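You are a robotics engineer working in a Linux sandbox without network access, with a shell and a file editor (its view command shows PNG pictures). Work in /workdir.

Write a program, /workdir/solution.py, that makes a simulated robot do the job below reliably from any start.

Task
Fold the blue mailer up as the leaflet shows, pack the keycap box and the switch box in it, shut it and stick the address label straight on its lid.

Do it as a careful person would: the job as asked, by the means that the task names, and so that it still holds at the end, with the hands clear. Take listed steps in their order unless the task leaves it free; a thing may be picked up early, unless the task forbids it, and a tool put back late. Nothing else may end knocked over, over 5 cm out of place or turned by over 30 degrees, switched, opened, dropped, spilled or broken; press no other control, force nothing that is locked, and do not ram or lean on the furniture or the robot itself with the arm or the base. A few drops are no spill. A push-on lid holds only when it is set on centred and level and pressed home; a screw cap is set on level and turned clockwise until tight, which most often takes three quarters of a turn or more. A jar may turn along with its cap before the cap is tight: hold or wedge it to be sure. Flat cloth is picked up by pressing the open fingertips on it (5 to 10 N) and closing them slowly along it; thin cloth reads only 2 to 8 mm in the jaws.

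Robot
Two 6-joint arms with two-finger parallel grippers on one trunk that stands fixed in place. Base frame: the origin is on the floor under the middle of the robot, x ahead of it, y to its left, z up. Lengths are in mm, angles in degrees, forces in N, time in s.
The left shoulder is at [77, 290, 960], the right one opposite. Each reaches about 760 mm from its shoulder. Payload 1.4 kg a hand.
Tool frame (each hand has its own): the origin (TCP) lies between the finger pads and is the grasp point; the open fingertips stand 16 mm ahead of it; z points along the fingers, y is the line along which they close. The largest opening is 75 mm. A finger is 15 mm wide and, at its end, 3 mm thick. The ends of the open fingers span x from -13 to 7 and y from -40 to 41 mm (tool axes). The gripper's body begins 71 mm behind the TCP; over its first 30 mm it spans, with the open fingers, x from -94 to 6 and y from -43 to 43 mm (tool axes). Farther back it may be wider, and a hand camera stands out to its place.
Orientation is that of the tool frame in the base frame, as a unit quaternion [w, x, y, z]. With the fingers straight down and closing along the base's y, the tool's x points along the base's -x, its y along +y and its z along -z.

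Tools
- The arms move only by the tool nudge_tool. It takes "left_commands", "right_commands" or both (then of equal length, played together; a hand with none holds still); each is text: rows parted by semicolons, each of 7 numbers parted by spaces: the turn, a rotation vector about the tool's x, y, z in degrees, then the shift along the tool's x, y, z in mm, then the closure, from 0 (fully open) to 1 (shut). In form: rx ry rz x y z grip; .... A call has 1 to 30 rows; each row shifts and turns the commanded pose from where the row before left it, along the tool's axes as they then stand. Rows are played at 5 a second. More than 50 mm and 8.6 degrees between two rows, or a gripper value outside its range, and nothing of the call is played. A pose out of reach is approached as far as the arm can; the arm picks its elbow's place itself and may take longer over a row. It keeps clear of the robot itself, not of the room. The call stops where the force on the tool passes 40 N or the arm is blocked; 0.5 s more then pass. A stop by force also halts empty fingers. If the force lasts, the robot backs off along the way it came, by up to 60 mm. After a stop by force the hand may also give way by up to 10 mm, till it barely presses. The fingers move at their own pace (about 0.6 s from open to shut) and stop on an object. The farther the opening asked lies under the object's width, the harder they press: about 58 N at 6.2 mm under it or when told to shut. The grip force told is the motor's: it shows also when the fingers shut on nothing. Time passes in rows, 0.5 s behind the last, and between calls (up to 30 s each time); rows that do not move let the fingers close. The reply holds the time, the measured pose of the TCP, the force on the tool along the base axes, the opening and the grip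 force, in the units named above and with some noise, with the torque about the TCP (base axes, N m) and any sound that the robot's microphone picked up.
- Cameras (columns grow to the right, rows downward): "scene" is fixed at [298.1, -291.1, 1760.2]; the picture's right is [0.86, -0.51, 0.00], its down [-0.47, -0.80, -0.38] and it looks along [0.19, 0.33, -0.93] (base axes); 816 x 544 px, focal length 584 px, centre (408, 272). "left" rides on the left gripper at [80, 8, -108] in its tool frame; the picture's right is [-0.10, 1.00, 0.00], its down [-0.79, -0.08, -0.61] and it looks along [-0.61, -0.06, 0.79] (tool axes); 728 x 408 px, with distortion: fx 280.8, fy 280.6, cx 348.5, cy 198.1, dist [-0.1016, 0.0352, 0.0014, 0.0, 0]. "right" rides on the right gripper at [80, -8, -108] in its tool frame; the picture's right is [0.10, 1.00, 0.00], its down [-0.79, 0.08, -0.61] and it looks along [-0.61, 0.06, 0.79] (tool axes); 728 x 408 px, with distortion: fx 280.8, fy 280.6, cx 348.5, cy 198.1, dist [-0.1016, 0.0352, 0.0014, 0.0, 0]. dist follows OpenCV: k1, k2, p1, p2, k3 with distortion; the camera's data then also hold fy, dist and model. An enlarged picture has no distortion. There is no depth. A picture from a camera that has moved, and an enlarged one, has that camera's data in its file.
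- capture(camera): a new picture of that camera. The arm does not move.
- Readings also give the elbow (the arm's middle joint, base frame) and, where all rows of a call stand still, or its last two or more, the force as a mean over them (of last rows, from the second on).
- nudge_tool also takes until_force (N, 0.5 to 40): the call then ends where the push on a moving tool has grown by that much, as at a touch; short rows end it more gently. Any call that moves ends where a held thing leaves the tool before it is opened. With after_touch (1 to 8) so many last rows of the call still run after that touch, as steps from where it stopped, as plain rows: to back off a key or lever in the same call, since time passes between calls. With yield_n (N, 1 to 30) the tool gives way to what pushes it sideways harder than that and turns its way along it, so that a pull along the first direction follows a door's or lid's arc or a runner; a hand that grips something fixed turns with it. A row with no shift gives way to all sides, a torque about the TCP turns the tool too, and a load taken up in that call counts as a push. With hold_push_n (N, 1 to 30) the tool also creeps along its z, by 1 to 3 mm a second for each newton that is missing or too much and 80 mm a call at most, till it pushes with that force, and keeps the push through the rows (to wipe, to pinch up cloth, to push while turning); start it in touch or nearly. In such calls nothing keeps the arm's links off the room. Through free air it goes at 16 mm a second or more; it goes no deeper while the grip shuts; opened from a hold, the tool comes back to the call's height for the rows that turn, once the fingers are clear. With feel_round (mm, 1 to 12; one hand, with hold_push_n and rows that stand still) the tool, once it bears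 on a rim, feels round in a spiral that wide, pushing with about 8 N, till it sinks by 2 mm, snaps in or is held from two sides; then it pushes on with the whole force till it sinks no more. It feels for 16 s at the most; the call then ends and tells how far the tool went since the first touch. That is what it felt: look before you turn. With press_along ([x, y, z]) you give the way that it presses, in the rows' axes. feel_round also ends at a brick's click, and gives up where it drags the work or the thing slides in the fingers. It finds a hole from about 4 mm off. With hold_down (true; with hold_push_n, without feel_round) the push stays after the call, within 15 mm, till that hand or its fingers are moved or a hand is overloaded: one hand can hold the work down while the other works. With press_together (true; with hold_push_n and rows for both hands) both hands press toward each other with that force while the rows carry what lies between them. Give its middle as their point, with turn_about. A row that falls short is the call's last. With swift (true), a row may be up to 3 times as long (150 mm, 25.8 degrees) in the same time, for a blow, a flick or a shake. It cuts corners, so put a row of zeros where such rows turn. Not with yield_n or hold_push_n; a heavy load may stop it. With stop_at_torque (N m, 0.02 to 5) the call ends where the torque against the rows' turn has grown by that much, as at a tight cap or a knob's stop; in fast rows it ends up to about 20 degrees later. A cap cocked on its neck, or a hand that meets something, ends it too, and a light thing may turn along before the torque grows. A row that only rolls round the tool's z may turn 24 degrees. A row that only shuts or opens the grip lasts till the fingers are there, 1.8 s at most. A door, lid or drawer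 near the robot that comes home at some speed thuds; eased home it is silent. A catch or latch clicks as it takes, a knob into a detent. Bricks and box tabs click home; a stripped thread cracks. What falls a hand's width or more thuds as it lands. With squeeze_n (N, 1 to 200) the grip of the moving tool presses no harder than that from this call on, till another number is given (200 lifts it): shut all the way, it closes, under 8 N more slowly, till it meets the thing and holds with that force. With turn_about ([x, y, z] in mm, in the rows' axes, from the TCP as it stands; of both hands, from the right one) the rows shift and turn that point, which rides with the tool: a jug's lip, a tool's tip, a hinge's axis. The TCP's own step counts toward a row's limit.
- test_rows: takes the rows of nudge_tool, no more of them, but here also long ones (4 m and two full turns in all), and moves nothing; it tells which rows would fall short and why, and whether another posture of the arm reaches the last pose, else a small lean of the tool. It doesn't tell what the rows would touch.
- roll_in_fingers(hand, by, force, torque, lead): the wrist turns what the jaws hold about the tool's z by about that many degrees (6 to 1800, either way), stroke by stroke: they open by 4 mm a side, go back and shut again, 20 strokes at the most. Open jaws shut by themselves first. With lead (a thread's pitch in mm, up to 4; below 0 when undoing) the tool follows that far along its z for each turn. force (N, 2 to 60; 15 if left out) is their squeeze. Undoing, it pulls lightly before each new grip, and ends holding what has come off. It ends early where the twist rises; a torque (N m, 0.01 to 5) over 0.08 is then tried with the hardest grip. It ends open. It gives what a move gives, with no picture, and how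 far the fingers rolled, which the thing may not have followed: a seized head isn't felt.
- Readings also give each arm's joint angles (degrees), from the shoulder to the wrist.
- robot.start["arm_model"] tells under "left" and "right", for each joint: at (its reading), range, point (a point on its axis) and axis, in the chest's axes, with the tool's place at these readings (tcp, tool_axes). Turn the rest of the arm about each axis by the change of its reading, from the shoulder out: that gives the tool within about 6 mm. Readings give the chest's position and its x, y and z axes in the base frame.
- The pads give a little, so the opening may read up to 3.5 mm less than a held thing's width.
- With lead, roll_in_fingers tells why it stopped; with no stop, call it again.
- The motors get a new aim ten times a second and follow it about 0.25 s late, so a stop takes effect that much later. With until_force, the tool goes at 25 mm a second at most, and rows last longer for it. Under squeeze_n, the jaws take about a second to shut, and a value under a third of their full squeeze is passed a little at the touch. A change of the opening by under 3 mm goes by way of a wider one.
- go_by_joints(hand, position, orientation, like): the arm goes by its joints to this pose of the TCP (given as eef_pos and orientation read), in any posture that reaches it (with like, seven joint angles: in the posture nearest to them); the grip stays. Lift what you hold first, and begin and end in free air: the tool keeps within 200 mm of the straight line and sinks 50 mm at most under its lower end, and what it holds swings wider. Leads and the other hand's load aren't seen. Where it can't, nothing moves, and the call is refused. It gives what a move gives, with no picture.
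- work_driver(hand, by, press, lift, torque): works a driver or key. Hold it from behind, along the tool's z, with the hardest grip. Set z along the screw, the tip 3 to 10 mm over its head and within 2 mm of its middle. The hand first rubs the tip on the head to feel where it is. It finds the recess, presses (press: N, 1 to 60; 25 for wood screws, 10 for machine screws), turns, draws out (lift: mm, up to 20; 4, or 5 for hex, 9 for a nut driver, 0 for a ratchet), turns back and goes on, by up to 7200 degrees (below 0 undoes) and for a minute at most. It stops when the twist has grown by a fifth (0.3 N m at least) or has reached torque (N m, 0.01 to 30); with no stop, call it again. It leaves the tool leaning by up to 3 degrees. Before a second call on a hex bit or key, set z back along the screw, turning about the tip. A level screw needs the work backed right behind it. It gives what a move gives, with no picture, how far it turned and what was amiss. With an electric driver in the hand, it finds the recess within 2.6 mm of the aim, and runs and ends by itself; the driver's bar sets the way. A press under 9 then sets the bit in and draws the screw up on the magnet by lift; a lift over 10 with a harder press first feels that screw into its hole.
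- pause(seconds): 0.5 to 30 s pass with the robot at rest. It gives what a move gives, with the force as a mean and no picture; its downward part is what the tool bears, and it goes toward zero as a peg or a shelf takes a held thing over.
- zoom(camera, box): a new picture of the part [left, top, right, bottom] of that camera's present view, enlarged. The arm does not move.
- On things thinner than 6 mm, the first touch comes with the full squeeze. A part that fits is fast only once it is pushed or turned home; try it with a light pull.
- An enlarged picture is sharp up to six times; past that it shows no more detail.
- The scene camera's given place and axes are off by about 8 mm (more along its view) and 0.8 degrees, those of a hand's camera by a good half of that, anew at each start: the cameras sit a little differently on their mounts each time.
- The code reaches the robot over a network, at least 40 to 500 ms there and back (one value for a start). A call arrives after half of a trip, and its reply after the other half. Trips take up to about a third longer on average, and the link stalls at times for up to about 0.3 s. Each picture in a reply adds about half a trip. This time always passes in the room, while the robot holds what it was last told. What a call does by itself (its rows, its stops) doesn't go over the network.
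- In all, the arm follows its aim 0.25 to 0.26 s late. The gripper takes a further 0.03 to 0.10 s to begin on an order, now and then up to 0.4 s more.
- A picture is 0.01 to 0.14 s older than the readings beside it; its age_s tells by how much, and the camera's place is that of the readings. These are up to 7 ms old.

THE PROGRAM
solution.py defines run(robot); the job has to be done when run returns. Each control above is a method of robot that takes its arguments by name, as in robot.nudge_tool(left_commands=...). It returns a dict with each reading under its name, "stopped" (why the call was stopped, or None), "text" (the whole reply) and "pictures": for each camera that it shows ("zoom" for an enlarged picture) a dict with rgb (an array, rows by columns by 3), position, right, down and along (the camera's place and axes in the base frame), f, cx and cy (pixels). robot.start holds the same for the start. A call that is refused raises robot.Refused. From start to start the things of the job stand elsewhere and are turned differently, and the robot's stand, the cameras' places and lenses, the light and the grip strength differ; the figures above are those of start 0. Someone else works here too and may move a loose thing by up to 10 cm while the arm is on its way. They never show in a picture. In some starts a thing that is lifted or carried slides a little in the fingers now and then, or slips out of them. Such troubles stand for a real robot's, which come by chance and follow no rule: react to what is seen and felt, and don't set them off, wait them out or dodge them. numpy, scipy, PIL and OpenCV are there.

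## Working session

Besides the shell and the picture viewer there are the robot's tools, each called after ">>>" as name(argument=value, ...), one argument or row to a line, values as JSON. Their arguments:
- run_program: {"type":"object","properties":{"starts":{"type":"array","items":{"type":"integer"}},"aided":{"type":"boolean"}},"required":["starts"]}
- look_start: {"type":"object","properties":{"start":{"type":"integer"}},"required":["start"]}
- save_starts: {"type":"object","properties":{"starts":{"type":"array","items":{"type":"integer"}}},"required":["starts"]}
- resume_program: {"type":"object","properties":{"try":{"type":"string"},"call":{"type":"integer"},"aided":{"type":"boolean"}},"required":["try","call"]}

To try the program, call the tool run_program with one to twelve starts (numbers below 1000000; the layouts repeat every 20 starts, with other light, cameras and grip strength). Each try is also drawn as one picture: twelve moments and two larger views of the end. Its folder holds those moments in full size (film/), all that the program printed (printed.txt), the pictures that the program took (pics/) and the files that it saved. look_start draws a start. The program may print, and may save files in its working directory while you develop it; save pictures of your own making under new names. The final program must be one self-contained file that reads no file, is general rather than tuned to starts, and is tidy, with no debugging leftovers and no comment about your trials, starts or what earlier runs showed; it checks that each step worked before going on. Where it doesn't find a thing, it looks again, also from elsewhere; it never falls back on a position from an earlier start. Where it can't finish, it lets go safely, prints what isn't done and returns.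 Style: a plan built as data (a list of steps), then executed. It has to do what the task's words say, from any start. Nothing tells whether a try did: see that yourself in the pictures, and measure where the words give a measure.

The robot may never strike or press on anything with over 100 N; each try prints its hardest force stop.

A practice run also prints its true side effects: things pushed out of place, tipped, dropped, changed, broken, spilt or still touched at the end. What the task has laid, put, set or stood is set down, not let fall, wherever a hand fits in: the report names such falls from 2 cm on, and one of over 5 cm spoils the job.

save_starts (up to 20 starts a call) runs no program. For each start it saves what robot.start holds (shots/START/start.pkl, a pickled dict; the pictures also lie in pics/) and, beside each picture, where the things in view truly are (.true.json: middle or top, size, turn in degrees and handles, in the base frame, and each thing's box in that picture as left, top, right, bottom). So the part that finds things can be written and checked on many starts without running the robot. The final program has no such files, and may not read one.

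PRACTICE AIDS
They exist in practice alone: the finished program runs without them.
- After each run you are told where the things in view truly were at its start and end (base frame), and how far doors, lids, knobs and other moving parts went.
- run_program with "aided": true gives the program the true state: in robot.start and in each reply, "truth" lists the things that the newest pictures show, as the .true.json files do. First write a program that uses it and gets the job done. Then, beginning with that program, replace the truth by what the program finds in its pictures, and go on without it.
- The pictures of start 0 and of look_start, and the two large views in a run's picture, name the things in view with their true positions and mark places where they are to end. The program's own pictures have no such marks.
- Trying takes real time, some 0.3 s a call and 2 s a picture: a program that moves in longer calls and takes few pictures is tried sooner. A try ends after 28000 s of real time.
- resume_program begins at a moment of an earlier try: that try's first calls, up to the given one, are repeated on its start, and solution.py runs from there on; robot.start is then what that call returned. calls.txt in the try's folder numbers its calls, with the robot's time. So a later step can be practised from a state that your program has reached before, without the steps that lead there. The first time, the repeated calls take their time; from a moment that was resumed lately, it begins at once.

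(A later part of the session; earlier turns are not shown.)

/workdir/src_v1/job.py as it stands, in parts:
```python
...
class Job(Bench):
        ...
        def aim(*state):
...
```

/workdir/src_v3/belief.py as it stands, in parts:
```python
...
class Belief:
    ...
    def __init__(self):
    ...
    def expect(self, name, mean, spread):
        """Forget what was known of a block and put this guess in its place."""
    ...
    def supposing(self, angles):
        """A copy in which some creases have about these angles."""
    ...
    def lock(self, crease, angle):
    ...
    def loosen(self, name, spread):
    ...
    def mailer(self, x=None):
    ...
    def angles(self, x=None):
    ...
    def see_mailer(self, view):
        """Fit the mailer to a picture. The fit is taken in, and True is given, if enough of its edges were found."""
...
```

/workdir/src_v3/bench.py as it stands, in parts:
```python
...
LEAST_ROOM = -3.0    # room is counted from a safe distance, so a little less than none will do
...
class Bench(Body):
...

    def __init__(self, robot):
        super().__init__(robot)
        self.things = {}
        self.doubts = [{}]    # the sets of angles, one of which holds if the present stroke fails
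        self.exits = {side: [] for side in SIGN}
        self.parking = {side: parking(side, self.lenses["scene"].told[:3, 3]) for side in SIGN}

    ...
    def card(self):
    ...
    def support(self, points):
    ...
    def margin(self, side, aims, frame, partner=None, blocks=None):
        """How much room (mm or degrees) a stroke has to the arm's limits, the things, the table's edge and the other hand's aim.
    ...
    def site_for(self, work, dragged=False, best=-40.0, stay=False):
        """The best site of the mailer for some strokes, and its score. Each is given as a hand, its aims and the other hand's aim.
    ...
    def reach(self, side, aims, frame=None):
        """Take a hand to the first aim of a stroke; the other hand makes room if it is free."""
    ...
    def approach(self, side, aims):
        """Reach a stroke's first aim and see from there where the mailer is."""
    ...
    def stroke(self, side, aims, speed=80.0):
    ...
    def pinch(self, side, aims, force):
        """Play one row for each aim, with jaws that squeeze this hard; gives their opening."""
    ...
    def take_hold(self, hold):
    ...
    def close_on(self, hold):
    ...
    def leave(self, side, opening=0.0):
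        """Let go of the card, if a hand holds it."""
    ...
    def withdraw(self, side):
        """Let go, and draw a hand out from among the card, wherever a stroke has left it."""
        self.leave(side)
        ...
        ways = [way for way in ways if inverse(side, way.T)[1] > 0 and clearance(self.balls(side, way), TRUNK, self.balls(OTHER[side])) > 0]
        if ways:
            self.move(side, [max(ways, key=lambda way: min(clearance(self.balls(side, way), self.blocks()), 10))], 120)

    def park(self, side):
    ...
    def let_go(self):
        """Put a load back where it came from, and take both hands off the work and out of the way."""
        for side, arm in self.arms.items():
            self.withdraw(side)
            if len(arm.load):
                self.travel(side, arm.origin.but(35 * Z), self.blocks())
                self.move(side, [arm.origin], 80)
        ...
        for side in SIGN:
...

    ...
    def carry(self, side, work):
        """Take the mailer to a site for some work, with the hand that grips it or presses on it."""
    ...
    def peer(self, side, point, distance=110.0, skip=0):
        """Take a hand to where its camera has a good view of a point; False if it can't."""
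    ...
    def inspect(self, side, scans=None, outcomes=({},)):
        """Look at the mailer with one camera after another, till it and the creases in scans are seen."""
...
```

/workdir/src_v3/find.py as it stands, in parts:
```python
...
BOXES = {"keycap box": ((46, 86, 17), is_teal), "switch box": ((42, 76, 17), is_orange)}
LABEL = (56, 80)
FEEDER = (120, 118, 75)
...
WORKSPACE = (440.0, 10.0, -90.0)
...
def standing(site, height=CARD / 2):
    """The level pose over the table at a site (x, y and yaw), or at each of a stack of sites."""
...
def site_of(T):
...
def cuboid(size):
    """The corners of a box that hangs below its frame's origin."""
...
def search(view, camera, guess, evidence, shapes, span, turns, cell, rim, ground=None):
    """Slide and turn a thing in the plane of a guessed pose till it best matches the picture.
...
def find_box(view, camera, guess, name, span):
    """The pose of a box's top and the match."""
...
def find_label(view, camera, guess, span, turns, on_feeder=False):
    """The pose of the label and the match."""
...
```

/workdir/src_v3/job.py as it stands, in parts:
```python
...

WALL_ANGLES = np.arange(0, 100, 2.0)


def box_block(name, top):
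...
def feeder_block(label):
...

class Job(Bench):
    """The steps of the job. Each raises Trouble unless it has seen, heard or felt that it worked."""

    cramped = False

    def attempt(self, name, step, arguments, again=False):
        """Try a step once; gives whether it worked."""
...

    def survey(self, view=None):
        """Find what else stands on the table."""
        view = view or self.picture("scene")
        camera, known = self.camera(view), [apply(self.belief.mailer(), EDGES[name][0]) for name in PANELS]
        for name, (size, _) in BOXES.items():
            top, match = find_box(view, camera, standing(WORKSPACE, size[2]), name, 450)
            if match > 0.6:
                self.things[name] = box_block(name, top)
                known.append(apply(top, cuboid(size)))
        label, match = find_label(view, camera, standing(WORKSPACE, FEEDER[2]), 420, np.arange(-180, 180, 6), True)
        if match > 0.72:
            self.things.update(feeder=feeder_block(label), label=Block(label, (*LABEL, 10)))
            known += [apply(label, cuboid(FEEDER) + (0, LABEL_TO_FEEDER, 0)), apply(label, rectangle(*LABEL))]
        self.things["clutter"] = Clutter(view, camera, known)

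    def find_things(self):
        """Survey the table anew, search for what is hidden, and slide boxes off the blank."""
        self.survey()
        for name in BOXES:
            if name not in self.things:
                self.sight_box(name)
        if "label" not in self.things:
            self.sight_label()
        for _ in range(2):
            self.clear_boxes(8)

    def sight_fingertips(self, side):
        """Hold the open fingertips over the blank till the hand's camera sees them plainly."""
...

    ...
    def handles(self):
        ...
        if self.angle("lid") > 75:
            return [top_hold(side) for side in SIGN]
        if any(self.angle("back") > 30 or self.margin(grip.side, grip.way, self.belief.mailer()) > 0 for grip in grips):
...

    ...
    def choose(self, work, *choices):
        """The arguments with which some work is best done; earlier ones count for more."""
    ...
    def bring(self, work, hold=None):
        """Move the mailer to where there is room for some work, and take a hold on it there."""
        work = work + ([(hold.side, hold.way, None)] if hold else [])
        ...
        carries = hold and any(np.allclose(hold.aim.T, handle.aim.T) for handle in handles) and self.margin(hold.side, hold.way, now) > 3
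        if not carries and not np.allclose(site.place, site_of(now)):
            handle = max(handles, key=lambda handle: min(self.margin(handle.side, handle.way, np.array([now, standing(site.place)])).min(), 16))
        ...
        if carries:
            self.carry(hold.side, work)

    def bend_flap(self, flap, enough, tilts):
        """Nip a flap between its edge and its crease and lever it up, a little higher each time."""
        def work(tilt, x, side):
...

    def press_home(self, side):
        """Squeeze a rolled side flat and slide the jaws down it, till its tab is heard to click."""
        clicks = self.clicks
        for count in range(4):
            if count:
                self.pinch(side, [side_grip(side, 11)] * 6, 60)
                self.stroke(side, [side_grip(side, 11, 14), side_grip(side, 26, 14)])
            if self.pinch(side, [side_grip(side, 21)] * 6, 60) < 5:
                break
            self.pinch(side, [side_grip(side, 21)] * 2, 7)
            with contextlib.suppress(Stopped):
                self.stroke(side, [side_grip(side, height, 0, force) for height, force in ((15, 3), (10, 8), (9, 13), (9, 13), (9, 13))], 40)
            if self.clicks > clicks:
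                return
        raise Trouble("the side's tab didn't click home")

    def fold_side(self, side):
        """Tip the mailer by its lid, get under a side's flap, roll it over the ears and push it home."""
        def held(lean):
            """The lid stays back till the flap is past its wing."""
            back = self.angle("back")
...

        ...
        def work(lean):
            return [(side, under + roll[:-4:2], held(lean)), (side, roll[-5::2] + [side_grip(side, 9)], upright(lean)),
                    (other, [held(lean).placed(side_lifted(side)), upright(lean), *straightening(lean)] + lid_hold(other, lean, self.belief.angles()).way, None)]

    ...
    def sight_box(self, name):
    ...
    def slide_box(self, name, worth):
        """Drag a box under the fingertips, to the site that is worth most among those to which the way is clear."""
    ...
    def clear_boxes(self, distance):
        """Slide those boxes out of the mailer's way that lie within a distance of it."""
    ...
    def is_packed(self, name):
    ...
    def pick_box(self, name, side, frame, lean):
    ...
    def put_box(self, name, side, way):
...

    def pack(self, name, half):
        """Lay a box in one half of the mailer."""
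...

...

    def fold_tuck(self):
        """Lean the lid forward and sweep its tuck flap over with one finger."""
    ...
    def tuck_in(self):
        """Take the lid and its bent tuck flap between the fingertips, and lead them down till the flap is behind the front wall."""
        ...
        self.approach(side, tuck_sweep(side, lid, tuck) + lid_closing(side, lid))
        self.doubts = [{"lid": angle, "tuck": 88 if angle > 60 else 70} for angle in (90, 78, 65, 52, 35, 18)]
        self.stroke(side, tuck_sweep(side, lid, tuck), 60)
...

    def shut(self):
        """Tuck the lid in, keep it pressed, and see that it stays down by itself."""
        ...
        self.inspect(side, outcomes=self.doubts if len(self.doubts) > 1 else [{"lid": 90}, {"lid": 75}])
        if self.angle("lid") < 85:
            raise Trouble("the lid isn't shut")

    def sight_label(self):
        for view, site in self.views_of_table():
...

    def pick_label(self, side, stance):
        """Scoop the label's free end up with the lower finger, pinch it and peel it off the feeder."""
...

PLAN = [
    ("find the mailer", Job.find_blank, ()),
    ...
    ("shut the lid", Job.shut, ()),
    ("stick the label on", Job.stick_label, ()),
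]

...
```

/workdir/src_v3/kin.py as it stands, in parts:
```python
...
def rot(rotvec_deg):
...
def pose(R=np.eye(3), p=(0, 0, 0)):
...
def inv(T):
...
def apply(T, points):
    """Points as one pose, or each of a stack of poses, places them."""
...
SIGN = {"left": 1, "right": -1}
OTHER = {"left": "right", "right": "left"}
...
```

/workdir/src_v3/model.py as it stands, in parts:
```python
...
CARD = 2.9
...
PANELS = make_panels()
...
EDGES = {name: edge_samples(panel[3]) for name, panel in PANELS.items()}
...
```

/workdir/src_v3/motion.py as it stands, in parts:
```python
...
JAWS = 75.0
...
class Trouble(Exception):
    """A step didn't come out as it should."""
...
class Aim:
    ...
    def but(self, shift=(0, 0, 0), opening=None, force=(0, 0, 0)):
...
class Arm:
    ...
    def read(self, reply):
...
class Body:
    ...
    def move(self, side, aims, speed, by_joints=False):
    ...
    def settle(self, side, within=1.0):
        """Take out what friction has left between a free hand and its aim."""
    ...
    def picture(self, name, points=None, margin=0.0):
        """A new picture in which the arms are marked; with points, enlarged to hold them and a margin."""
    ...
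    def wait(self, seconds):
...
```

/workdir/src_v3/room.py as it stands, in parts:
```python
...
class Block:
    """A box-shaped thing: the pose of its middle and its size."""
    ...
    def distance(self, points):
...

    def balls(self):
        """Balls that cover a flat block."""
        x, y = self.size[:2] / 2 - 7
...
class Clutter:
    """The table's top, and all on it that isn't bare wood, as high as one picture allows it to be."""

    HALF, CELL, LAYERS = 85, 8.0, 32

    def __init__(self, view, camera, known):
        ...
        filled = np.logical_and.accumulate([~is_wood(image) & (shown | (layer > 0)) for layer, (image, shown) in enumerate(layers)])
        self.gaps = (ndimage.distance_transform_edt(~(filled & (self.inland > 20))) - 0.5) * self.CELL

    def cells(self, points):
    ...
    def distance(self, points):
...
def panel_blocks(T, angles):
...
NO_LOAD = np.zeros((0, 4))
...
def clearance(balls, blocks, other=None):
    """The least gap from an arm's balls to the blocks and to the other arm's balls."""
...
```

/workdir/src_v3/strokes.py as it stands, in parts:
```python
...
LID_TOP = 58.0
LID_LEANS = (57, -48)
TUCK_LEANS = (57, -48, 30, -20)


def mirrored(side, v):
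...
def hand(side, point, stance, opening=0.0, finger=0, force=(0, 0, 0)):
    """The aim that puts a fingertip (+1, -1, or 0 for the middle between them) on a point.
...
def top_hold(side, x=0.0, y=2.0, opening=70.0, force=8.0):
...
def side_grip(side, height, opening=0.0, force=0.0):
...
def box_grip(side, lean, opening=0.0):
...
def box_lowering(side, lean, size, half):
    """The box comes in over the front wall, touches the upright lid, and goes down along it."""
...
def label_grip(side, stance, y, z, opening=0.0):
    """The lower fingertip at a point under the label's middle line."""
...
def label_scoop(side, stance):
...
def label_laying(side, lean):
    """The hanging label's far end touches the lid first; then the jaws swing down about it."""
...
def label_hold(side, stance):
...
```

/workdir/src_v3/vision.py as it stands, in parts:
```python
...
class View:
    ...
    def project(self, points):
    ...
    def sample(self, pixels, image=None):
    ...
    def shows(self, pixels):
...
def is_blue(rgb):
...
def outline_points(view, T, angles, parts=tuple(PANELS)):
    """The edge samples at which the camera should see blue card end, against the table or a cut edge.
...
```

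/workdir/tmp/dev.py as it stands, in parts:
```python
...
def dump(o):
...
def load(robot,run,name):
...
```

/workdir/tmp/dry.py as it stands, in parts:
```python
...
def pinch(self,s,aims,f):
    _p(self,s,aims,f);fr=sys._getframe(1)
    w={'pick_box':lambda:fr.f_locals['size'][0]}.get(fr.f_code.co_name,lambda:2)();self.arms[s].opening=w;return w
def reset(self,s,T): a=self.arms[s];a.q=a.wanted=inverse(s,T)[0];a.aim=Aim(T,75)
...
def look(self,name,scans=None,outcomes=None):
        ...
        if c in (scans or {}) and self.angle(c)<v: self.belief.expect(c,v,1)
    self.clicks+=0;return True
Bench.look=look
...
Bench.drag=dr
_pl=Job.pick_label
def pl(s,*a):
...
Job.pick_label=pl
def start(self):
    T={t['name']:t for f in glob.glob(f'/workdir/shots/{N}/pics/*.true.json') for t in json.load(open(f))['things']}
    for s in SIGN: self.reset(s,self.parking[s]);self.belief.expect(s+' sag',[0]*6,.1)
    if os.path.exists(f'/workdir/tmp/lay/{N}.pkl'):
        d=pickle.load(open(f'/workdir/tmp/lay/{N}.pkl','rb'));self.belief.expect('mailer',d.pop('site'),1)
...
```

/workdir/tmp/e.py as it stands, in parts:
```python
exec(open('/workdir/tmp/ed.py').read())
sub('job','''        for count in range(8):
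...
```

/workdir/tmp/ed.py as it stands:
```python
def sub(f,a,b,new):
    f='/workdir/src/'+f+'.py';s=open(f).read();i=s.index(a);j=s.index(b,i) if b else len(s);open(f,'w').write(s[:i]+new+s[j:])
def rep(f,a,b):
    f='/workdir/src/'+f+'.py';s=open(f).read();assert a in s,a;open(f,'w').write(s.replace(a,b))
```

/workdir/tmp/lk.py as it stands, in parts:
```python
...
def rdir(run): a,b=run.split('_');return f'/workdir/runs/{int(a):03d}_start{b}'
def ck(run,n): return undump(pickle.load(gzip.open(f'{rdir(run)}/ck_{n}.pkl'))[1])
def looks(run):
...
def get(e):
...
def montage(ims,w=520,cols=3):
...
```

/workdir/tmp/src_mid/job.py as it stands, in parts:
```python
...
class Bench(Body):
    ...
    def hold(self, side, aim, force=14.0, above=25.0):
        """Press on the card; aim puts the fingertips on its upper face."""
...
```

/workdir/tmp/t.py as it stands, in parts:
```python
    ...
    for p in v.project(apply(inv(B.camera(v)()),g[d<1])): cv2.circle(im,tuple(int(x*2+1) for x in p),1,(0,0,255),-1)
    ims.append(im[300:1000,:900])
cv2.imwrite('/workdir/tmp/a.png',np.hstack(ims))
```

View /workdir/tmp/a.png

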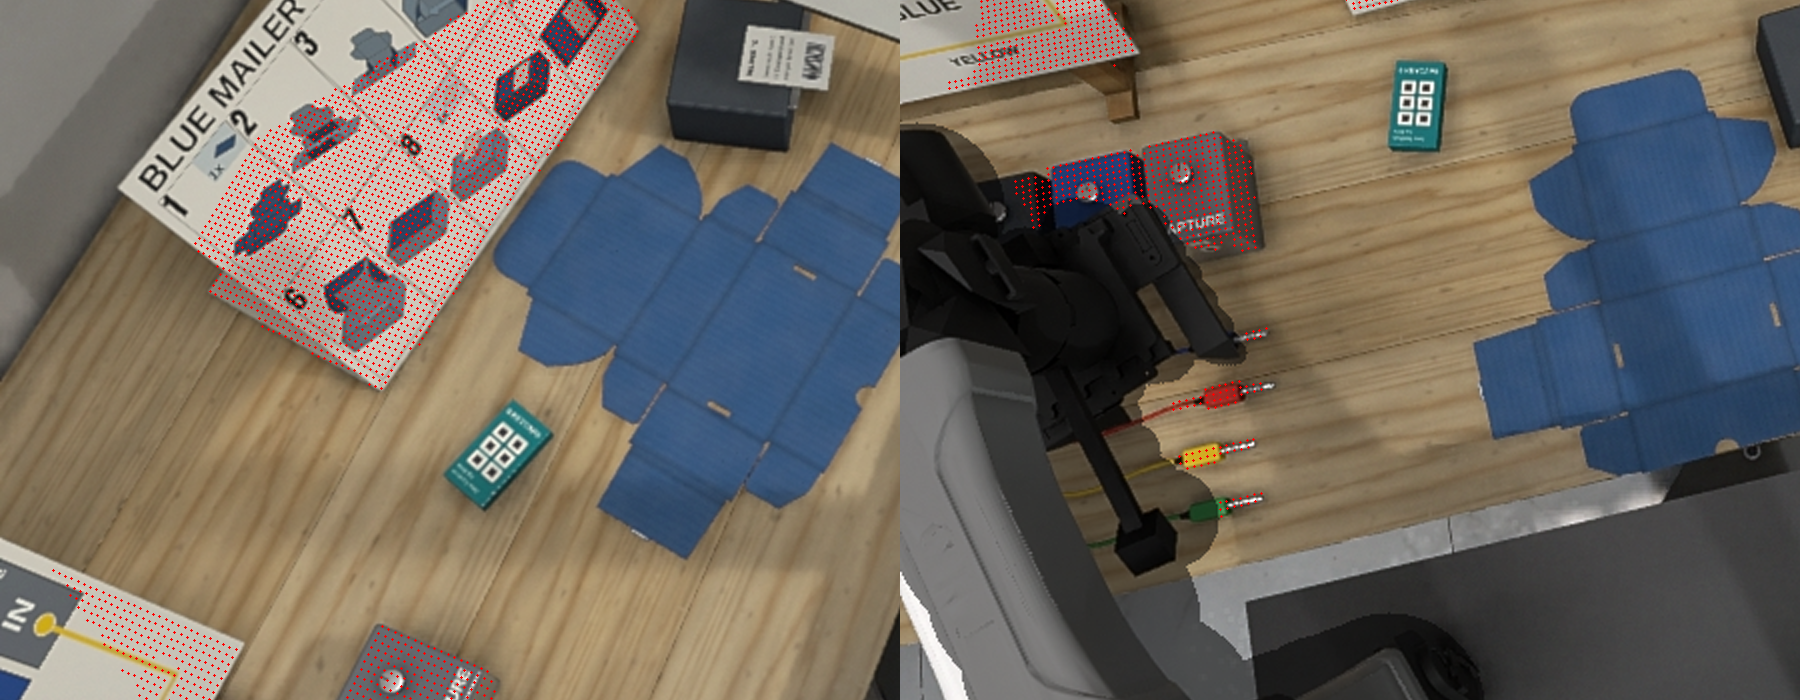

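```bash
cd /workdir && sed -i 's/for run in(.105_17.,.105_10.)/for run in("105_17",)/; s/im\[300:1000,:900\]/im[500:,:1400]/' tmp/t.py && python3 tmp/t.py; B=105 SKIP='pinch' W=120 ./show 3 17 | grep -E "##|site|chose|TROUBLE|!" | head -50
```

```text
## 3 find the boxes and the label call 32 t 50.8 cpu 5
## 4 bend the front wall's edge up call 33 t 50.8 cpu 6
   chose (22,25,'right')
   site 365,-5,-99 16
   chose (22,25,'right')
   site 365,-5,-98 16
## 5 raise the front wall call 107 t 229.9 cpu 17
   chose ((15,48,5),16,'right')
## 6 stand the tuck flap up call 121 t 259.5 cpu 18
   chose (40,25,'right')
   site 290,10,-119 16
## 7 lift the lid call 151 t 328.9 cpu 25
   chose ((0,32,22),18,'right')
   site 268,4,-118 16
## 8 raise the back wall call 166 t 377.3 cpu 37
   chose ((0,32,22),18,'right')
   site 395,40,-110 16
## 9 fold the left ears in call 178 t 411.1 cpu 39
   site 380,-5,-103 16
## 10 fold the right ears in call 202 t 462.1 cpu 44
   site 380,85,-80 16
## 11 fold the left side call 226 t 513.8 cpu 48
   chose (57,)
   site 350,205,-95 11
   ! 253 ["left hand out of reach, approached as far as the arm can: row 6 (row 6: the arm would meet the robot's body; 
TROUBLE 11 Trouble('the left arm was stopped (out of reach)') ['fold_side:if not self.press_home(side):', 'press_home:se
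   ! 254 ["left hand out of reach, approached as far as the arm can: row 1 (row 1: the arm would meet the robot's body; 
TROUBLE 11 Trouble('the left arm was stopped (out of reach)') ['recover:if "clutter" in self.things and not self', 'loca
```

View /workdir/tmp/a.png

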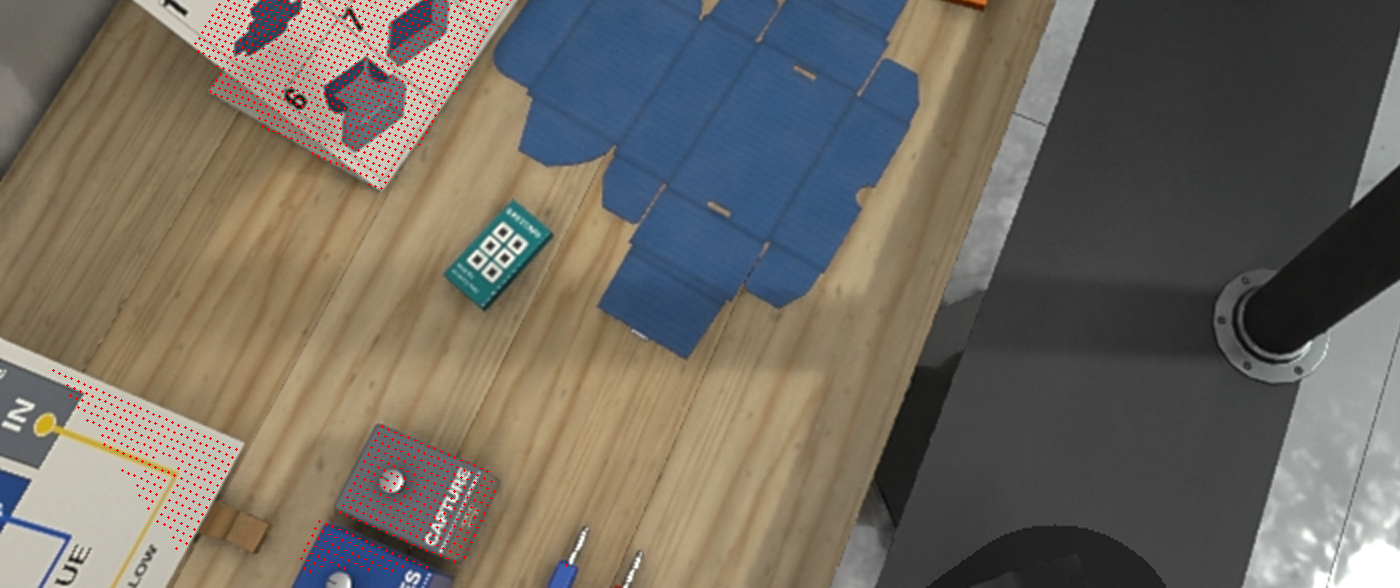

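```bash
cd /workdir && python3 - <<'EOF'
exec(open('tmp/ed.py').read())
rep('room','''    """The table's top, and all on it that isn't bare wood, as high as one picture allows it to be."""''',
'''    """The table's top, and all on it that isn't bare wood, as high as one picture allows it to be.

    Where the picture doesn't show the table, low things may lie.
    """''')
rep('room','''        self.gaps = (ndimage.distance_transform_edt(~(filled & (self.inland > 20))) - 0.5) * self.CELL
''','''        filled &= self.inland > 20
        unseen = np.uint8(~layers[0][1])
        for points in known:
            outline = cv2.convexHull(np.int32(self.cells(points)[:0:-1].T))
            for thickness in (-1, 15):
                cv2.drawContours(unseen, [outline], 0, 0, thickness)
        filled[:2] |= cv2.dilate(unseen, np.ones((3, 3))) > 0
        self.gaps = (ndimage.distance_transform_edt(~filled) - 0.5) * self.CELL
''')
sub('job','    def survey(','    def sight_fingertips','''    def survey(self, view=None):
        """Find what else stands on the table."""
        view = view or self.picture("scene")
        camera = self.camera(view)
        for name, (size, _) in BOXES.items():
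            top, match = find_box(view, camera, standing(WORKSPACE, size[2]), name, 450)
            if match > 0.6:
                self.things[name] = box_block(name, top)
        label, match = find_label(view, camera, standing(WORKSPACE, FEEDER[2]), 420, np.arange(-180, 180, 6), True)
        if match > 0.72:
            self.things.update(feeder=feeder_block(label), label=Block(label, (*LABEL, 10)))
        known = [apply(self.belief.mailer(), EDGES[name][0]) for name in PANELS]
        self.things["clutter"] = Clutter(view, camera, known + [thing.corners() for name, thing in self.things.items() if name != "clutter"])

    def find_things(self):
        """Survey the table anew, search for what is hidden, and slide boxes off the blank."""
        self.survey()
        hidden = [name for name in [*BOXES, "label"] if name not in self.things]
        for name in hidden:
            self.sight_box(name) if name in BOXES else self.sight_label()
        if hidden:
            self.let_go()
            self.survey()
        for _ in range(2):
            self.clear_boxes(8)

''')
rep('job','''            self.sight_box(name) if name in BOXES else self.sight_label()
''','''            if name in BOXES:
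                self.sight_box(name)
            else:
                self.sight_label()
''')
rep('room','''    def balls(self):
        """Balls that cover''','''    def corners(self):
        return apply(self.T, cuboid(self.size) + self.size / 2 * Z)

    def balls(self):
        """Balls that cover''')
sub('job','    def press_home(','    def fold_side(','''    def press_home(self, side):
        """Squeeze a rolled side flat, ease the jaws till it swells a little, and slide them down it till its tab is heard to click."""
        clicks = self.clicks
        for count in range(6):
            if count:
                self.pinch(side, [side_grip(side, 11)] * 6, 60)
                self.stroke(side, [side_grip(side, 11, 14), side_grip(side, 26, 14)])
            tight = self.pinch(side, [side_grip(side, 21)] * 6, 60)
            if tight < 5:
                break
            for squeeze in (7, 5, 3.5):
                if self.pinch(side, [side_grip(side, 21)] * 2, squeeze) > tight + 0.25:
                    break
            with contextlib.suppress(Stopped):
                self.stroke(side, [side_grip(side, height, 0, force) for height, force in ((15, 3), (10, 8), (9, 13), (9, 13), (9, 13))], 40)
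            if self.clicks > clicks:
                return
        raise Trouble("the side's tab didn't click home")

''')
rep('job','roll[-5::2] + [side_grip(side, 9)]','roll[-5::2] + [side_grip(side, 9, 0, 10)]')
rep('bench','''        if ways:
            self.move(side, [max(ways, key=lambda way: min(clearance(self.balls(side, way), self.blocks()), 10))], 120)
''','''        for way in sorted(ways, key=lambda way: -min(clearance(self.balls(side, way), self.blocks()), 10)):
            with contextlib.suppress(Stopped):
                return self.move(side, [way], 120)
''')
rep('bench','''            if len(arm.load):
                self.travel''','''            if len(arm.load) and arm.origin:
                self.travel''')
rep('bench','Put a load back where','Put a box back where')
sub('job','    def pack(','    def fold_tuck(','''    def grip_for(self, name, half):
        """The hand, frame and lean with which a box can be picked up; it is slid to an open place if need be."""
        def rooms(sites):
            return np.array([self.margin(side, [box_grip(side, lean, 70).but(z * Z) for z in (0, 45)], standing(sites + turn * Z), blocks=blocks)
                             for side, turn, lean in grips])

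        blocks, grips = self.blocks(but=name), list(itertools.product((half, OTHER[half]), (0, 180), (33, 27, 40)))
        for _ in range(3):
            if rooms(site_of(self.things[name].T)).max() < 8:
                self.slide_box(name, lambda sites: rooms(sites).max(0).clip(max=25))
        site = site_of(self.things[name].T)
        if rooms(site).max() < 0:
            raise Trouble(f"the {name} can't be gripped")
        side, turn, lean = grips[rooms(site).clip(max=15).argmax()]
        return side, standing(site + turn * Z), lean

    def pack(self, name, half):
        """Lay a box in one half of the mailer."""
        size = BOXES[name][0]
        self.sight_box(name)
        for _ in range(4):
            if self.is_packed(name):
                del self.things[name]
                return
            side, frame, lean = self.grip_for(name, half)
            way = box_lowering(side, lean, size, half)
            if self.margin(side, way, self.belief.mailer()) < 4 and self.bring([(side, way, None)]):
                self.sight_box(name)
                continue
            self.pick_box(name, side, frame, lean)
            self.put_box(name, side, way)
            self.peer(side, apply(self.belief.mailer(), (0, 0, 50)))
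            self.inspect(side)
            view = self.picture(side)
            top, match = find_box(view, self.camera(view), self.belief.mailer() @ pose(p=(0, 0, size[2] + CARD / 2)), name, 40)
            self.things[name] = box_block(name, top)
            if match < 0.5:
                self.sight_box(name)
        raise Trouble(f"the {name} doesn't lie in the mailer")

''')
rep('job','''"""Move the mailer to where there is room for some work, and take a hold on it there."""''','''"""Move the mailer to where there is room for some work, and take a hold on it there. Gives whether it had to be moved."""''')
rep('job','''        if not carries and not np.allclose(site.place, site_of(now)):''','''        elsewhere = not np.allclose(site.place, site_of(now))
        if elsewhere and not carries:''')
rep('job','''            self.carry(hold.side, work)

    def bend_flap''','''            self.carry(hold.side, work)
        return elsewhere

    def bend_flap''')
rep('job','''return [top_hold(side) for side in SIGN]''','''return [top_hold(side) for side, arm in self.arms.items() if not len(arm.load)]''')
rep('job','''        if self.angle("lid") < 85:
            raise Trouble("the lid isn't shut")
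''','''        if self.angle("lid") < 81:
            raise Trouble("the lid isn't shut")
        for crease, angle in (("lid", 91), ("tuck", 88), ("left wing", 95), ("right wing", 95)):
            self.belief.lock(crease, angle)
''')
sub('job','    def pick_label(','PLAN = [','''    def peel_label(self, side, stance):
        """Scoop the label's free end up with the lower finger, pinch it and peel it off the feeder."""
        def sighting():
            view = self.picture(side)
            return find_label(view, self.camera(view), self.things["label"].T, 20, np.arange(-12, 13, 4))

        arm, scoop = self.arms[side], label_scoop(side, stance)
        self.reach(side, scoop, self.things["label"].T)
        arm.frame, match = sighting()
        if match < 0.55:
            raise Trouble("the label isn't where it was")
        self.stroke(side, scoop[1:3], 60)
        self.settle(side)
        self.stroke(side, scoop[3:], 40)
        self.pinch(side, [label_grip(side, stance, -25, z, opening) for z, opening in ((4, 20), (6, 14), (7, 9), (8, 4), (9, 0), (9, 0), (9, 0))], 20)
        self.stroke(side, [label_grip(side, stance, -20, 35), label_grip(side, stance, -25, 75)], 40)
        if sighting()[1] > 0.55:
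            raise Trouble("the label stayed on the feeder")
        hanging = arm.frame @ pose(rot((-95 - stance[1], 0, 0)), (0, -25, 75)) @ pose(p=27 * Y)
        arm.load, arm.origin = Block(inv(arm.aim.T) @ hanging, self.things.pop("label").size).balls(), None

    def take_label(self):
        """Take the label in a grip with which it can be laid on the lid."""
        def room(grip):
            side, tilt, lean = grip
            blocks = [thing for name, thing in self.things.items() if name not in ("label", "feeder")]
            return self.margin(side, label_scoop(side, (90, tilt, lean)), self.things["label"].T, blocks=blocks)

        self.sight_label()
        grips = itertools.product(SIGN, (-58, -52, -45), range(-30, 41, 10))
        grips = sorted(grips, key=lambda grip: abs(grip[2] - 10) / 8 + grip[1] / 3 - min(room(grip), 12))
        self.labelling = self.choose(label_work, PIN_STANCES, [grip for grip in grips[:5] if room(grip) > LEAST_ROOM])
        side, tilt, lean = self.labelling[1]
        self.bring(label_work(*self.labelling))
        self.peel_label(side, (90, tilt, lean))

    def label_on_lid(self):
        """Where the label lies on the lid, and how far it is turned."""
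        lid = self.belief.mailer() @ pose(p=LID_TOP * Z)
        for name in ("scene", *SIGN):
            if name == "scene" or self.peer(name, lid[:3, 3]):
                view = self.picture(name, self.card() if name == "scene" else None, 30)
                label, match = find_label(view, self.camera(view), lid, 50, np.arange(-40, 41, 4))
                if match > 0.55:
                    return site_of(inv(lid) @ label)
        raise Trouble("the label isn't on the lid")

    def lay_label(self):
        """Lay the label on the lid, and pin it there with the other hand while the jaws let go."""
        pin, (side, _, lean) = self.labelling
        arm, other, laying = self.arms[side], OTHER[side], label_laying(side, lean)
        if len(arm.load):
            if self.site_for(label_work(*self.labelling), stay=True).room < 2 * LEAST_ROOM:
                self.bring(label_work(*self.labelling))
            self.approach(side, laying)
            self.stroke(side, laying, 40)
            self.reach(other, label_hold(other, pin).way, arm.frame)
            self.close_on(label_hold(other, pin))
            arm.load, self.exits[side] = NO_LOAD, [(0, 0, 0), (0, -9, -5), (0, -31, 0), (0, -40, 35)]
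            self.stroke(side, [laying[-1].but(opening=10)], 40)
            self.park(side)
        self.let_go()
        self.inspect("scene")
        self.label_site = self.label_on_lid()

    def press_label(self):
        """Press the label on from end to end, and see that it lies straight."""
        x, y, _ = self.label_site
        for along in (26, 0, -26):
            presses = [top_hold(side, x, y + along, 34, 6) for side in SIGN]
            press = max(presses, key=lambda press: min(self.margin(press.side, press.way, self.belief.mailer()), 6))
            self.take_hold(press)
            self.leave(press.side)
        self.let_go()
        self.inspect("scene")
        if (np.abs(self.label_on_lid()) > (41, 11, 6)).any():
            raise Trouble("the label doesn't lie straight on the lid")


''')
rep('job','''    ("stick the label on", Job.stick_label, ()),
''','''    ("take the label", Job.take_label, ()),
    ("lay the label on the lid", Job.lay_label, ()),
    ("press the label on", Job.press_label, ()),
''')
rep('job','''class Job(Bench):''','''def label_work(pin, grip):
    side, _, lean = grip
    laying, other = label_laying(side, lean), OTHER[side]
    return [(side, laying + [laying[-1].but(-40 * Y)], None), (other, label_hold(other, pin).way, laying[-1])]


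class Job(Bench):''')
rep('job','''    cramped = False

''','''    def __init__(self, robot):
        super().__init__(robot)
        self.cramped = False
        self.labelling = self.label_site = None

''')
rep('strokes','TUCK_LEANS = (57, -48, 30, -20)\n','TUCK_LEANS = (57, -48, 30, -20)\nPIN_STANCES = ((110, 0, 40), (90, 15, 40), (130, 10, 35))\n')
EOF
ls tmp/*.py | tr '\n' ' '; grep -l "tmp/lay" tmp/*.py; cat src/kin.py
```

```text
tmp/a10.py tmp/a11.py tmp/a2.py tmp/a3.py tmp/a4.py tmp/a5.py tmp/a6.py tmp/a7.py tmp/a8.py tmp/a9.py tmp/b1.py tmp/b2.py tmp/dev.py tmp/dev_old.py tmp/dry.py tmp/dry0.py tmp/e.py tmp/e1.py tmp/e10.py tmp/e11.py tmp/e12.py tmp/e13.py tmp/e14.py tmp/e15.py tmp/e16.py tmp/e17.py tmp/e18.py tmp/e19.py tmp/e2.py tmp/e20.py tmp/e21.py tmp/e22.py tmp/e23.py tmp/e24.py tmp/e25.py tmp/e26.py tmp/e27.py tmp/e28.py tmp/e29.py tmp/e3.py tmp/e30.py tmp/e31.py tmp/e32.py tmp/e33.py tmp/e4.py tmp/e5.py tmp/e6.py tmp/e7.py tmp/e8.py tmp/e9.py tmp/ed.py tmp/f1.py tmp/g1.py tmp/g2.py tmp/g3.py tmp/geo.py tmp/geo2.py tmp/kin.py tmp/lib.py tmp/lk.py tmp/m1.py tmp/m2.py tmp/mklay.py tmp/mont.py tmp/off.py tmp/p1.py tmp/p2.py tmp/p3.py tmp/p4.py tmp/plan.py tmp/plans.py tmp/q.py tmp/r.py tmp/rect.py tmp/s1.py tmp/s2.py tmp/s3.py tmp/t.py tmp/t2.py tmp/v1.py tmp/x.py tmp/dry.py
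tmp/mklay.py
tmp/plan.py
import collections
import contextlib
import copy
import itertools
import re

import numpy as np
import cv2
from scipy import ndimage
from scipy.spatial.distance import cdist
from scipy.spatial.transform import Rotation

# ---------------------------------------------------------------- poses

def sin(degrees):
    return np.sin(np.radians(degrees))


def cos(degrees):
    return np.cos(np.radians(degrees))


def unit(v):
    v = np.asarray(v, float)
    return v / np.linalg.norm(v)


def rot(rotvec_deg):
    return cv2.Rodrigues(np.radians(np.asarray(rotvec_deg, float)))[0]


def rotvec(R):
    return np.degrees(Rotation.from_matrix(R).as_rotvec())


def cross(a, b):
    return a[..., (1, 2, 0)] * b[..., (2, 0, 1)] - a[..., (2, 0, 1)] * b[..., (1, 2, 0)]


def pose(R=np.eye(3), p=(0, 0, 0)):
    T = np.zeros(R.shape[:-2] + (4, 4))
    T[..., :3, :3], T[..., :3, 3], T[..., 3, 3] = R, p, 1
    return T


def inv(T):
    return pose(T[:3, :3].T, -T[:3, :3].T @ T[:3, 3])


def apply(T, points):
    """Points as one pose, or each of a stack of poses, places them."""
    return np.asarray(points, float) @ T[..., :3, :3].swapaxes(-1, -2) + (T[:, None, :3, 3] if T.ndim > 2 else T[:3, 3])


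def hinge(point, axis, degrees):
    """The turn about a line, as a pose."""
    R = rot(np.asarray(axis, float) * degrees)
    return pose(R, np.asarray(point, float) - R @ point)


def blend(A, B, s):
    turn = rot(s * rotvec(A[:3, :3].T @ B[:3, :3]))
    return pose(A[:3, :3] @ turn, (1 - s) * A[:3, 3] + s * B[:3, 3])


def wrap(degrees, period=360.0):
    return (degrees + period / 2) % period - period / 2


# ---------------------------------------------------------------- arm kinematics

SIGN = {"left": 1, "right": -1}
OTHER = {"left": "right", "right": "left"}
JOINT_RANGE = np.array([[-148, 173], [-88, 118], [2, 175], [-88, 88], [2, 178], [-118, 118]], float)
FOOT = {side: np.array([60.0, 300 * s, 960]) for side, s in SIGN.items()}
X, Y, Z = np.eye(3)


def forward(side, q):
    """The tool pose, the joint points and the joint axes at joint angles q, or at each of a stack of them."""
    s = SIGN[side]
    swing, shoulder, elbow, wrist, yaw, roll = np.radians(q).T[..., None]
    out = np.cos(swing) * X - s * np.sin(swing) * Y
    across = cross(Z, out)
    pitches = np.array([shoulder, shoulder + elbow, shoulder + elbow + wrist])
    ahead, below = np.sin(pitches) * out + np.cos(pitches) * Z, np.cos(pitches) * out - np.sin(pitches) * Z
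    at = np.cumsum([FOOT[side] + 0 * out, 20 * out, 264 * ahead[0], 245 * ahead[1] - 60 * below[1], 74 * ahead[2], 0 * out], 0)
    z = np.sin(yaw) * ahead[2] - s * np.cos(yaw) * across
    x = np.cos(roll) * below[2] - s * np.sin(roll) * cross(z, below[2])
    along = np.array([0 * out - s * Z, across, across, across, -s * below[2], -s * z])
    return pose(np.stack([x, cross(z, x), z], -1), at[4] + 44 * x + 166.3 * z), at, along


def inverse(side, T):
    """Joint angles for a tool pose, and the least room to a joint's limit in degrees (below 0: out of reach)."""
    s = SIGN[side]
    x, z = T[..., :3, 0], T[..., :3, 2]
    wrist = T[..., :3, 3] - 44 * x - 166.3 * z - FOOT[side]
    bearing = np.arctan2(wrist[..., 1], wrist[..., 0])
    out = np.cos(bearing)[..., None] * X + np.sin(bearing)[..., None] * Y
    pitch = np.arctan2((z * out).sum(-1), z[..., 2]) % (2 * np.pi)
    r, h = (wrist * out).sum(-1) - 20 - 74 * np.sin(pitch), wrist[..., 2] - 74 * np.cos(pitch)
    upper, fore, kink = 264.0, np.hypot(60, 245), np.arctan2(60, 245)
    cosine = (r * r + h * h - upper ** 2 - fore ** 2) / (2 * upper * fore)
    bend = np.arccos(cosine.clip(-1, 1))
    shoulder = np.arctan2(r, h) - np.arctan2(fore * np.sin(bend), upper + fore * np.cos(bend))
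    below = np.cos(pitch)[..., None] * out - np.sin(pitch)[..., None] * Z
    roll = np.arctan2((cross(below, x) * z).sum(-1), (below * x).sum(-1))
    yaw = np.arccos((s * cross(z, out)[..., 2]).clip(-1, 1))
    q = np.degrees([-s * bearing, shoulder, bend + kink, pitch - shoulder - bend - kink, yaw, -s * roll]).T
    stretch = np.degrees(bend) - 12 - 100 * np.maximum(cosine - 1, 0)
    return q, np.minimum(stretch, range_room(q))


def range_room(q):
    return np.minimum(q - JOINT_RANGE[:, 0], JOINT_RANGE[:, 1] - q).min(-1)


def read_pose(reply, side):
    w, x, y, z = reply[side + "_orientation"]
    return pose(Rotation.from_quat([x, y, z, w]).as_matrix(), reply[side + "_eef_pos"])
```

```bash
cd /workdir && cat tmp/mklay.py; cat > tmp/t.py <<'EOF'
exec(open('/workdir/tmp/lk.py').read().split("if __name__")[0])
E=looks('118_10');j=ck('118_10',19)
for k in(412,418):
    v,B=get(E[k]);print(k,find_label(v,B.camera(v)(),j.things['label'].T,20,np.arange(-12,13,4))[1])
for k in(432,436,446):
    v,B=get(E[k]);lid=B.mailer()@pose(p=LID_TOP*Z);l,m=find_label(v,B.camera(v)(),lid,50,np.arange(-40,41,4));print(k,site_of(inv(lid)@l),m)
E.update(looks('117_10'));ims=[]
for k in(402,406,409,436,446):
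    o=[]
    for a in(90,78,65):
        v,B=get(E[k]);B=B.supposing(dict(lid=a,tuck=88));B.loosen('mailer',(8,8,3));r=B.see_mailer(v);o.append((a,bool(r),int(B.fit.found),int(B.fit.clashes),round(B.get('lid')[0])))
        if a==90:
            im=np.ascontiguousarray(v.rgb[...,::-1].clip(0,255)).astype(np.uint8)
            for p in outline_points(v,inv(B.camera(v)())@B.mailer(),B.angles())[1]: cv2.circle(im,tuple(int(x) for x in p),1,(0,255,255),-1)
            ims.append(im)
    print(k,o)
montage(ims[:2]+ims[3:],780,2)
EOF
python3 tmp/t.py
```

```text
exec(open('/workdir/tmp/lk.py').read());os.makedirs('/workdir/tmp/lay',exist_ok=True)
for d in glob.glob(f'/workdir/runs/{sys.argv[1]}_start*/ck_4.pkl'):
    n=int(re.search(r'start(\d+)',d).group(1));b=ck(f'{sys.argv[1]}_{n}',4)
    pickle.dump({'site':b.belief.get('mailer'),**{k:v.__dict__ for k,v in b.things.items()}},open(f'/workdir/tmp/lay/{n%20}.pkl','wb'));print(n,*[k[0] for k in b.things],end='; ')
412 0.83141685
418 0.014709605
432 [20.3  0.  -0. ] 0.85562867
436 [19.6 -0.7  1. ] 0.6803494
446 [19.4 -1.6 -0. ] 0.9220273
402 [(90, True, 60, 4, 77), (78, True, 57, 3, 75), (65, False, 30, 41, 65)]
406 [(90, True, 166, 10, 90), (78, True, 129, 12, 78), (65, True, 109, 11, 73)]
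409 [(90, True, 71, 3, 90), (78, True, 59, 2, 78), (65, False, 29, 10, 65)]
436 [(90, True, 164, 10, 91), (78, True, 141, 11, 78), (65, True, 118, 13, 71)]
446 [(90, True, 141, 8, 90), (78, True, 159, 6, 75), (65, True, 126, 13, 68)]
```

View /workdir/tmp/a.png

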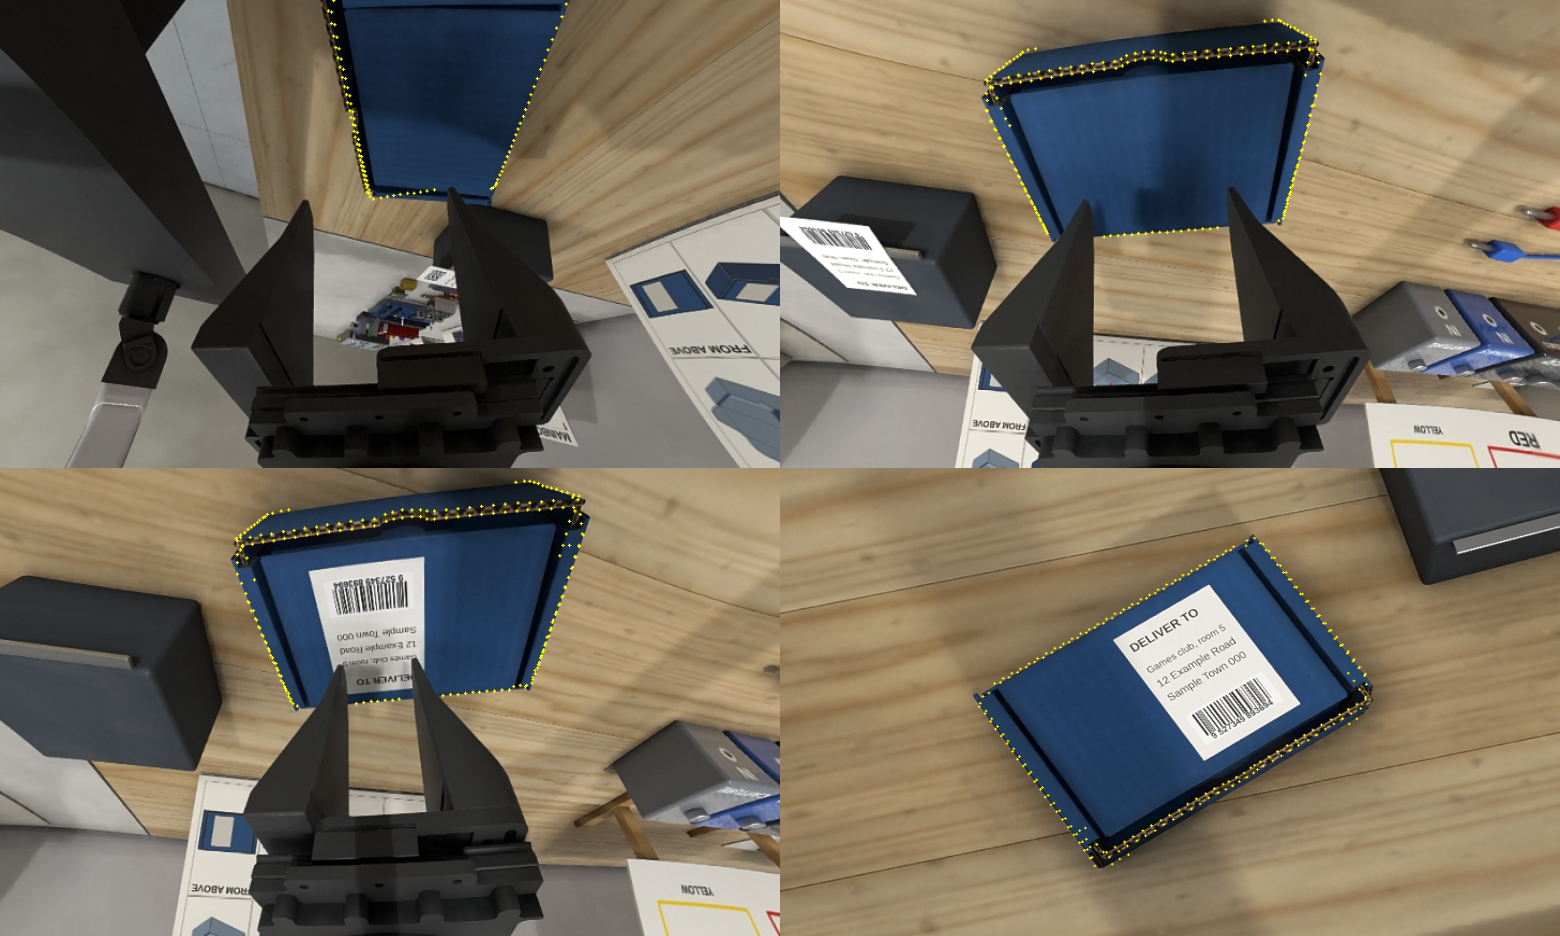

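```bash
cd /workdir && python3 - <<'EOF'
exec(open('tmp/ed.py').read())
sub('job','    def shut(','    def sight_label(','''    def lid_is_down(self, side):
        """Whether a look along the lid from low at one side shows no card above the walls."""
        aims = [hand(side, (70, -40, 85), (azimuth, 0, lean), JAWS) for lean in (40, 28) for azimuth in (90, 70)]
        aim = max(aims, key=lambda aim: min(self.margin(side, [aim], self.belief.mailer()), 8))
        with contextlib.suppress(Trouble):
            self.reach(side, [aim])
            view = self.picture(side)
            above = apply(self.belief.mailer(), mirrored(side, np.mgrid[-66:-55:5, -44:-33:5, 70:71].reshape(3, -1).T))
            pixels = view.project(apply(inv(self.camera(view)), above))[None]
            return (view.shows(pixels) & ~is_blue(view.sample(pixels))).mean() > 0.6
        return False

    def shut(self):
        """Tuck the lid in, keep it pressed, and see that it stays down by itself."""
        if self.angle("lid") < 62:
            side = self.tuck_in()
        else:
            side = max(SIGN, key=lambda side: self.margin(side, top_hold(side).way, self.belief.mailer()))
            self.take_hold(top_hold(side))
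        self.doubts = LID_OUTCOMES
        self.wait(5)
        self.leave(side, 60)
        self.belief.loosen("mailer", (8, 8, 3))
        self.inspect(side, outcomes=LID_OUTCOMES)
        if self.angle("lid") < 62 or not (self.lid_is_down(side) or self.lid_is_down(OTHER[side])):
            raise Trouble("the lid isn't shut")
        for crease, angle in (("lid", 91), ("tuck", 88), ("left wing", 95), ("right wing", 95)):
            self.belief.lock(crease, angle)

''')
rep('job','''self.doubts = [{"lid": angle, "tuck": 88 if angle > 60 else 70} for angle in (90, 78, 65, 52, 35, 18)]''','self.doubts = LID_OUTCOMES')
rep('job','WALL_ANGLES = np.arange(0, 100, 2.0)\n','''WALL_ANGLES = np.arange(0, 100, 2.0)
LID_OUTCOMES = [{"lid": angle, "tuck": 88 if angle > 60 else 66} for angle in (90, 72, 55, 38, 20)]
''')
s=open('tmp/dry.py').read()
s=s.replace("w={'pick_box':lambda:fr.f_locals['size'][0]}","self.clicks+=fr.f_code.co_name=='press_home'\n    w={'pick_box':lambda:fr.f_locals['size'][0],'press_home':lambda:9-f/100}")
s=s.replace("    self.clicks+=0;return True","    if outcomes is LID_OUTCOMES: self.belief.expect('lid',90,1);self.belief.expect('tuck',88,1)\n    return True")
i=s.index("_pl=Job.pick_label");j=s.index("def start(self)")
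s=s[:i]+'''def find_label(v,c,g,*a,**k): return g,float(sys._getframe(1).f_locals['self'].arms[sys._getframe(1).f_locals['side']].aim.opening>5)
def find_box(v,c,g,*a,**k): return g,1
Job.label_on_lid=lambda s:np.array([20,0,0])
def lidd(self,side):
    aims = [hand(side, (70, -40, 85), (azimuth, 0, lean), JAWS) for lean in (40, 28) for azimuth in (90, 70)]
    aim = max(aims, key=lambda aim: min(self.margin(side, [aim], self.belief.mailer()), 8));self.reach(side,[aim]);return True
Job.lid_is_down=lidd
'''+s[j:]
s=s.replace("    if os.path.exists(f'/workdir/tmp/lay","    if os.path.exists(f'/workdir/tmp/lay")
open('tmp/dry.py','w').write(s)
EOF
cat > tmp/mklay.py <<'EOF'
exec(open('/workdir/tmp/lk.py').read());os.makedirs('/workdir/tmp/lay',exist_ok=True);done={}
for d in sorted(glob.glob(f'/workdir/runs/*_start*/ck_4.pkl'))[::-1]:
    r,n=map(int,re.search(r'(\d+)_start(\d+)',d).groups());run=f'{r}_{n}'
    if n%20 in done or not os.path.exists(d.replace('ck_4','ck_3')): continue
    b=ck(run,4);E=looks(run);c=pickle.load(gzip.open(f'{rdir(run)}/ck_3.pkl'))[0]
    v,B=get(E[[k for k in E if k>c and E[k]['view'][2]['name']=='scene'][0]])
    old=dict(b.things);b.things={};b.belief,keep=B,b.belief;b.survey(v);b.belief=keep
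    for k in old:
        if k!='clutter': b.things[k]=old[k]
    pickle.dump({'site':b.belief.get('mailer'),**{k:v.__dict__ for k,v in b.things.items()}},open(f'/workdir/tmp/lay/{n%20}.pkl','wb'));print(run,''.join(k[0] for k in b.things),end='; ')
    g=np.mgrid[850:100:-3,550:-550:-3,745:746].transpose(1,2,3,0)[:,:,0].astype(float)
    im=np.full(g.shape[:2]+(3,),255,np.uint8);im[b.things['clutter'].support(g)>0]=(150,200,220)
    im[b.things['clutter'].distance(g)<1]=(0,0,200);im[b.things['clutter'].distance(g+(0,0,40))<1]=(0,0,100)
    for k,t in b.things.items():
        if k!='clutter': im[t.distance(g)<0]=(0,150,0)
    for bl in panel_blocks(b.belief.mailer(),{}): im[bl.distance(g)<3]=(200,80,0)
    cv2.putText(im,str(n%20),(170,245),0,.6,(0,0,0),2);done[n%20]=im
montage([done[k] for k in sorted(done)],320,5)
EOF
python3 tmp/mklay.py
```

```text
109_4 ksflc; 109_17 ksflc; 109_16 ksflc; 109_0 ksflc; 105_6 ksflc; 105_3 ksflc; 105_18 ksflc; 105_10 ksflc; 
```

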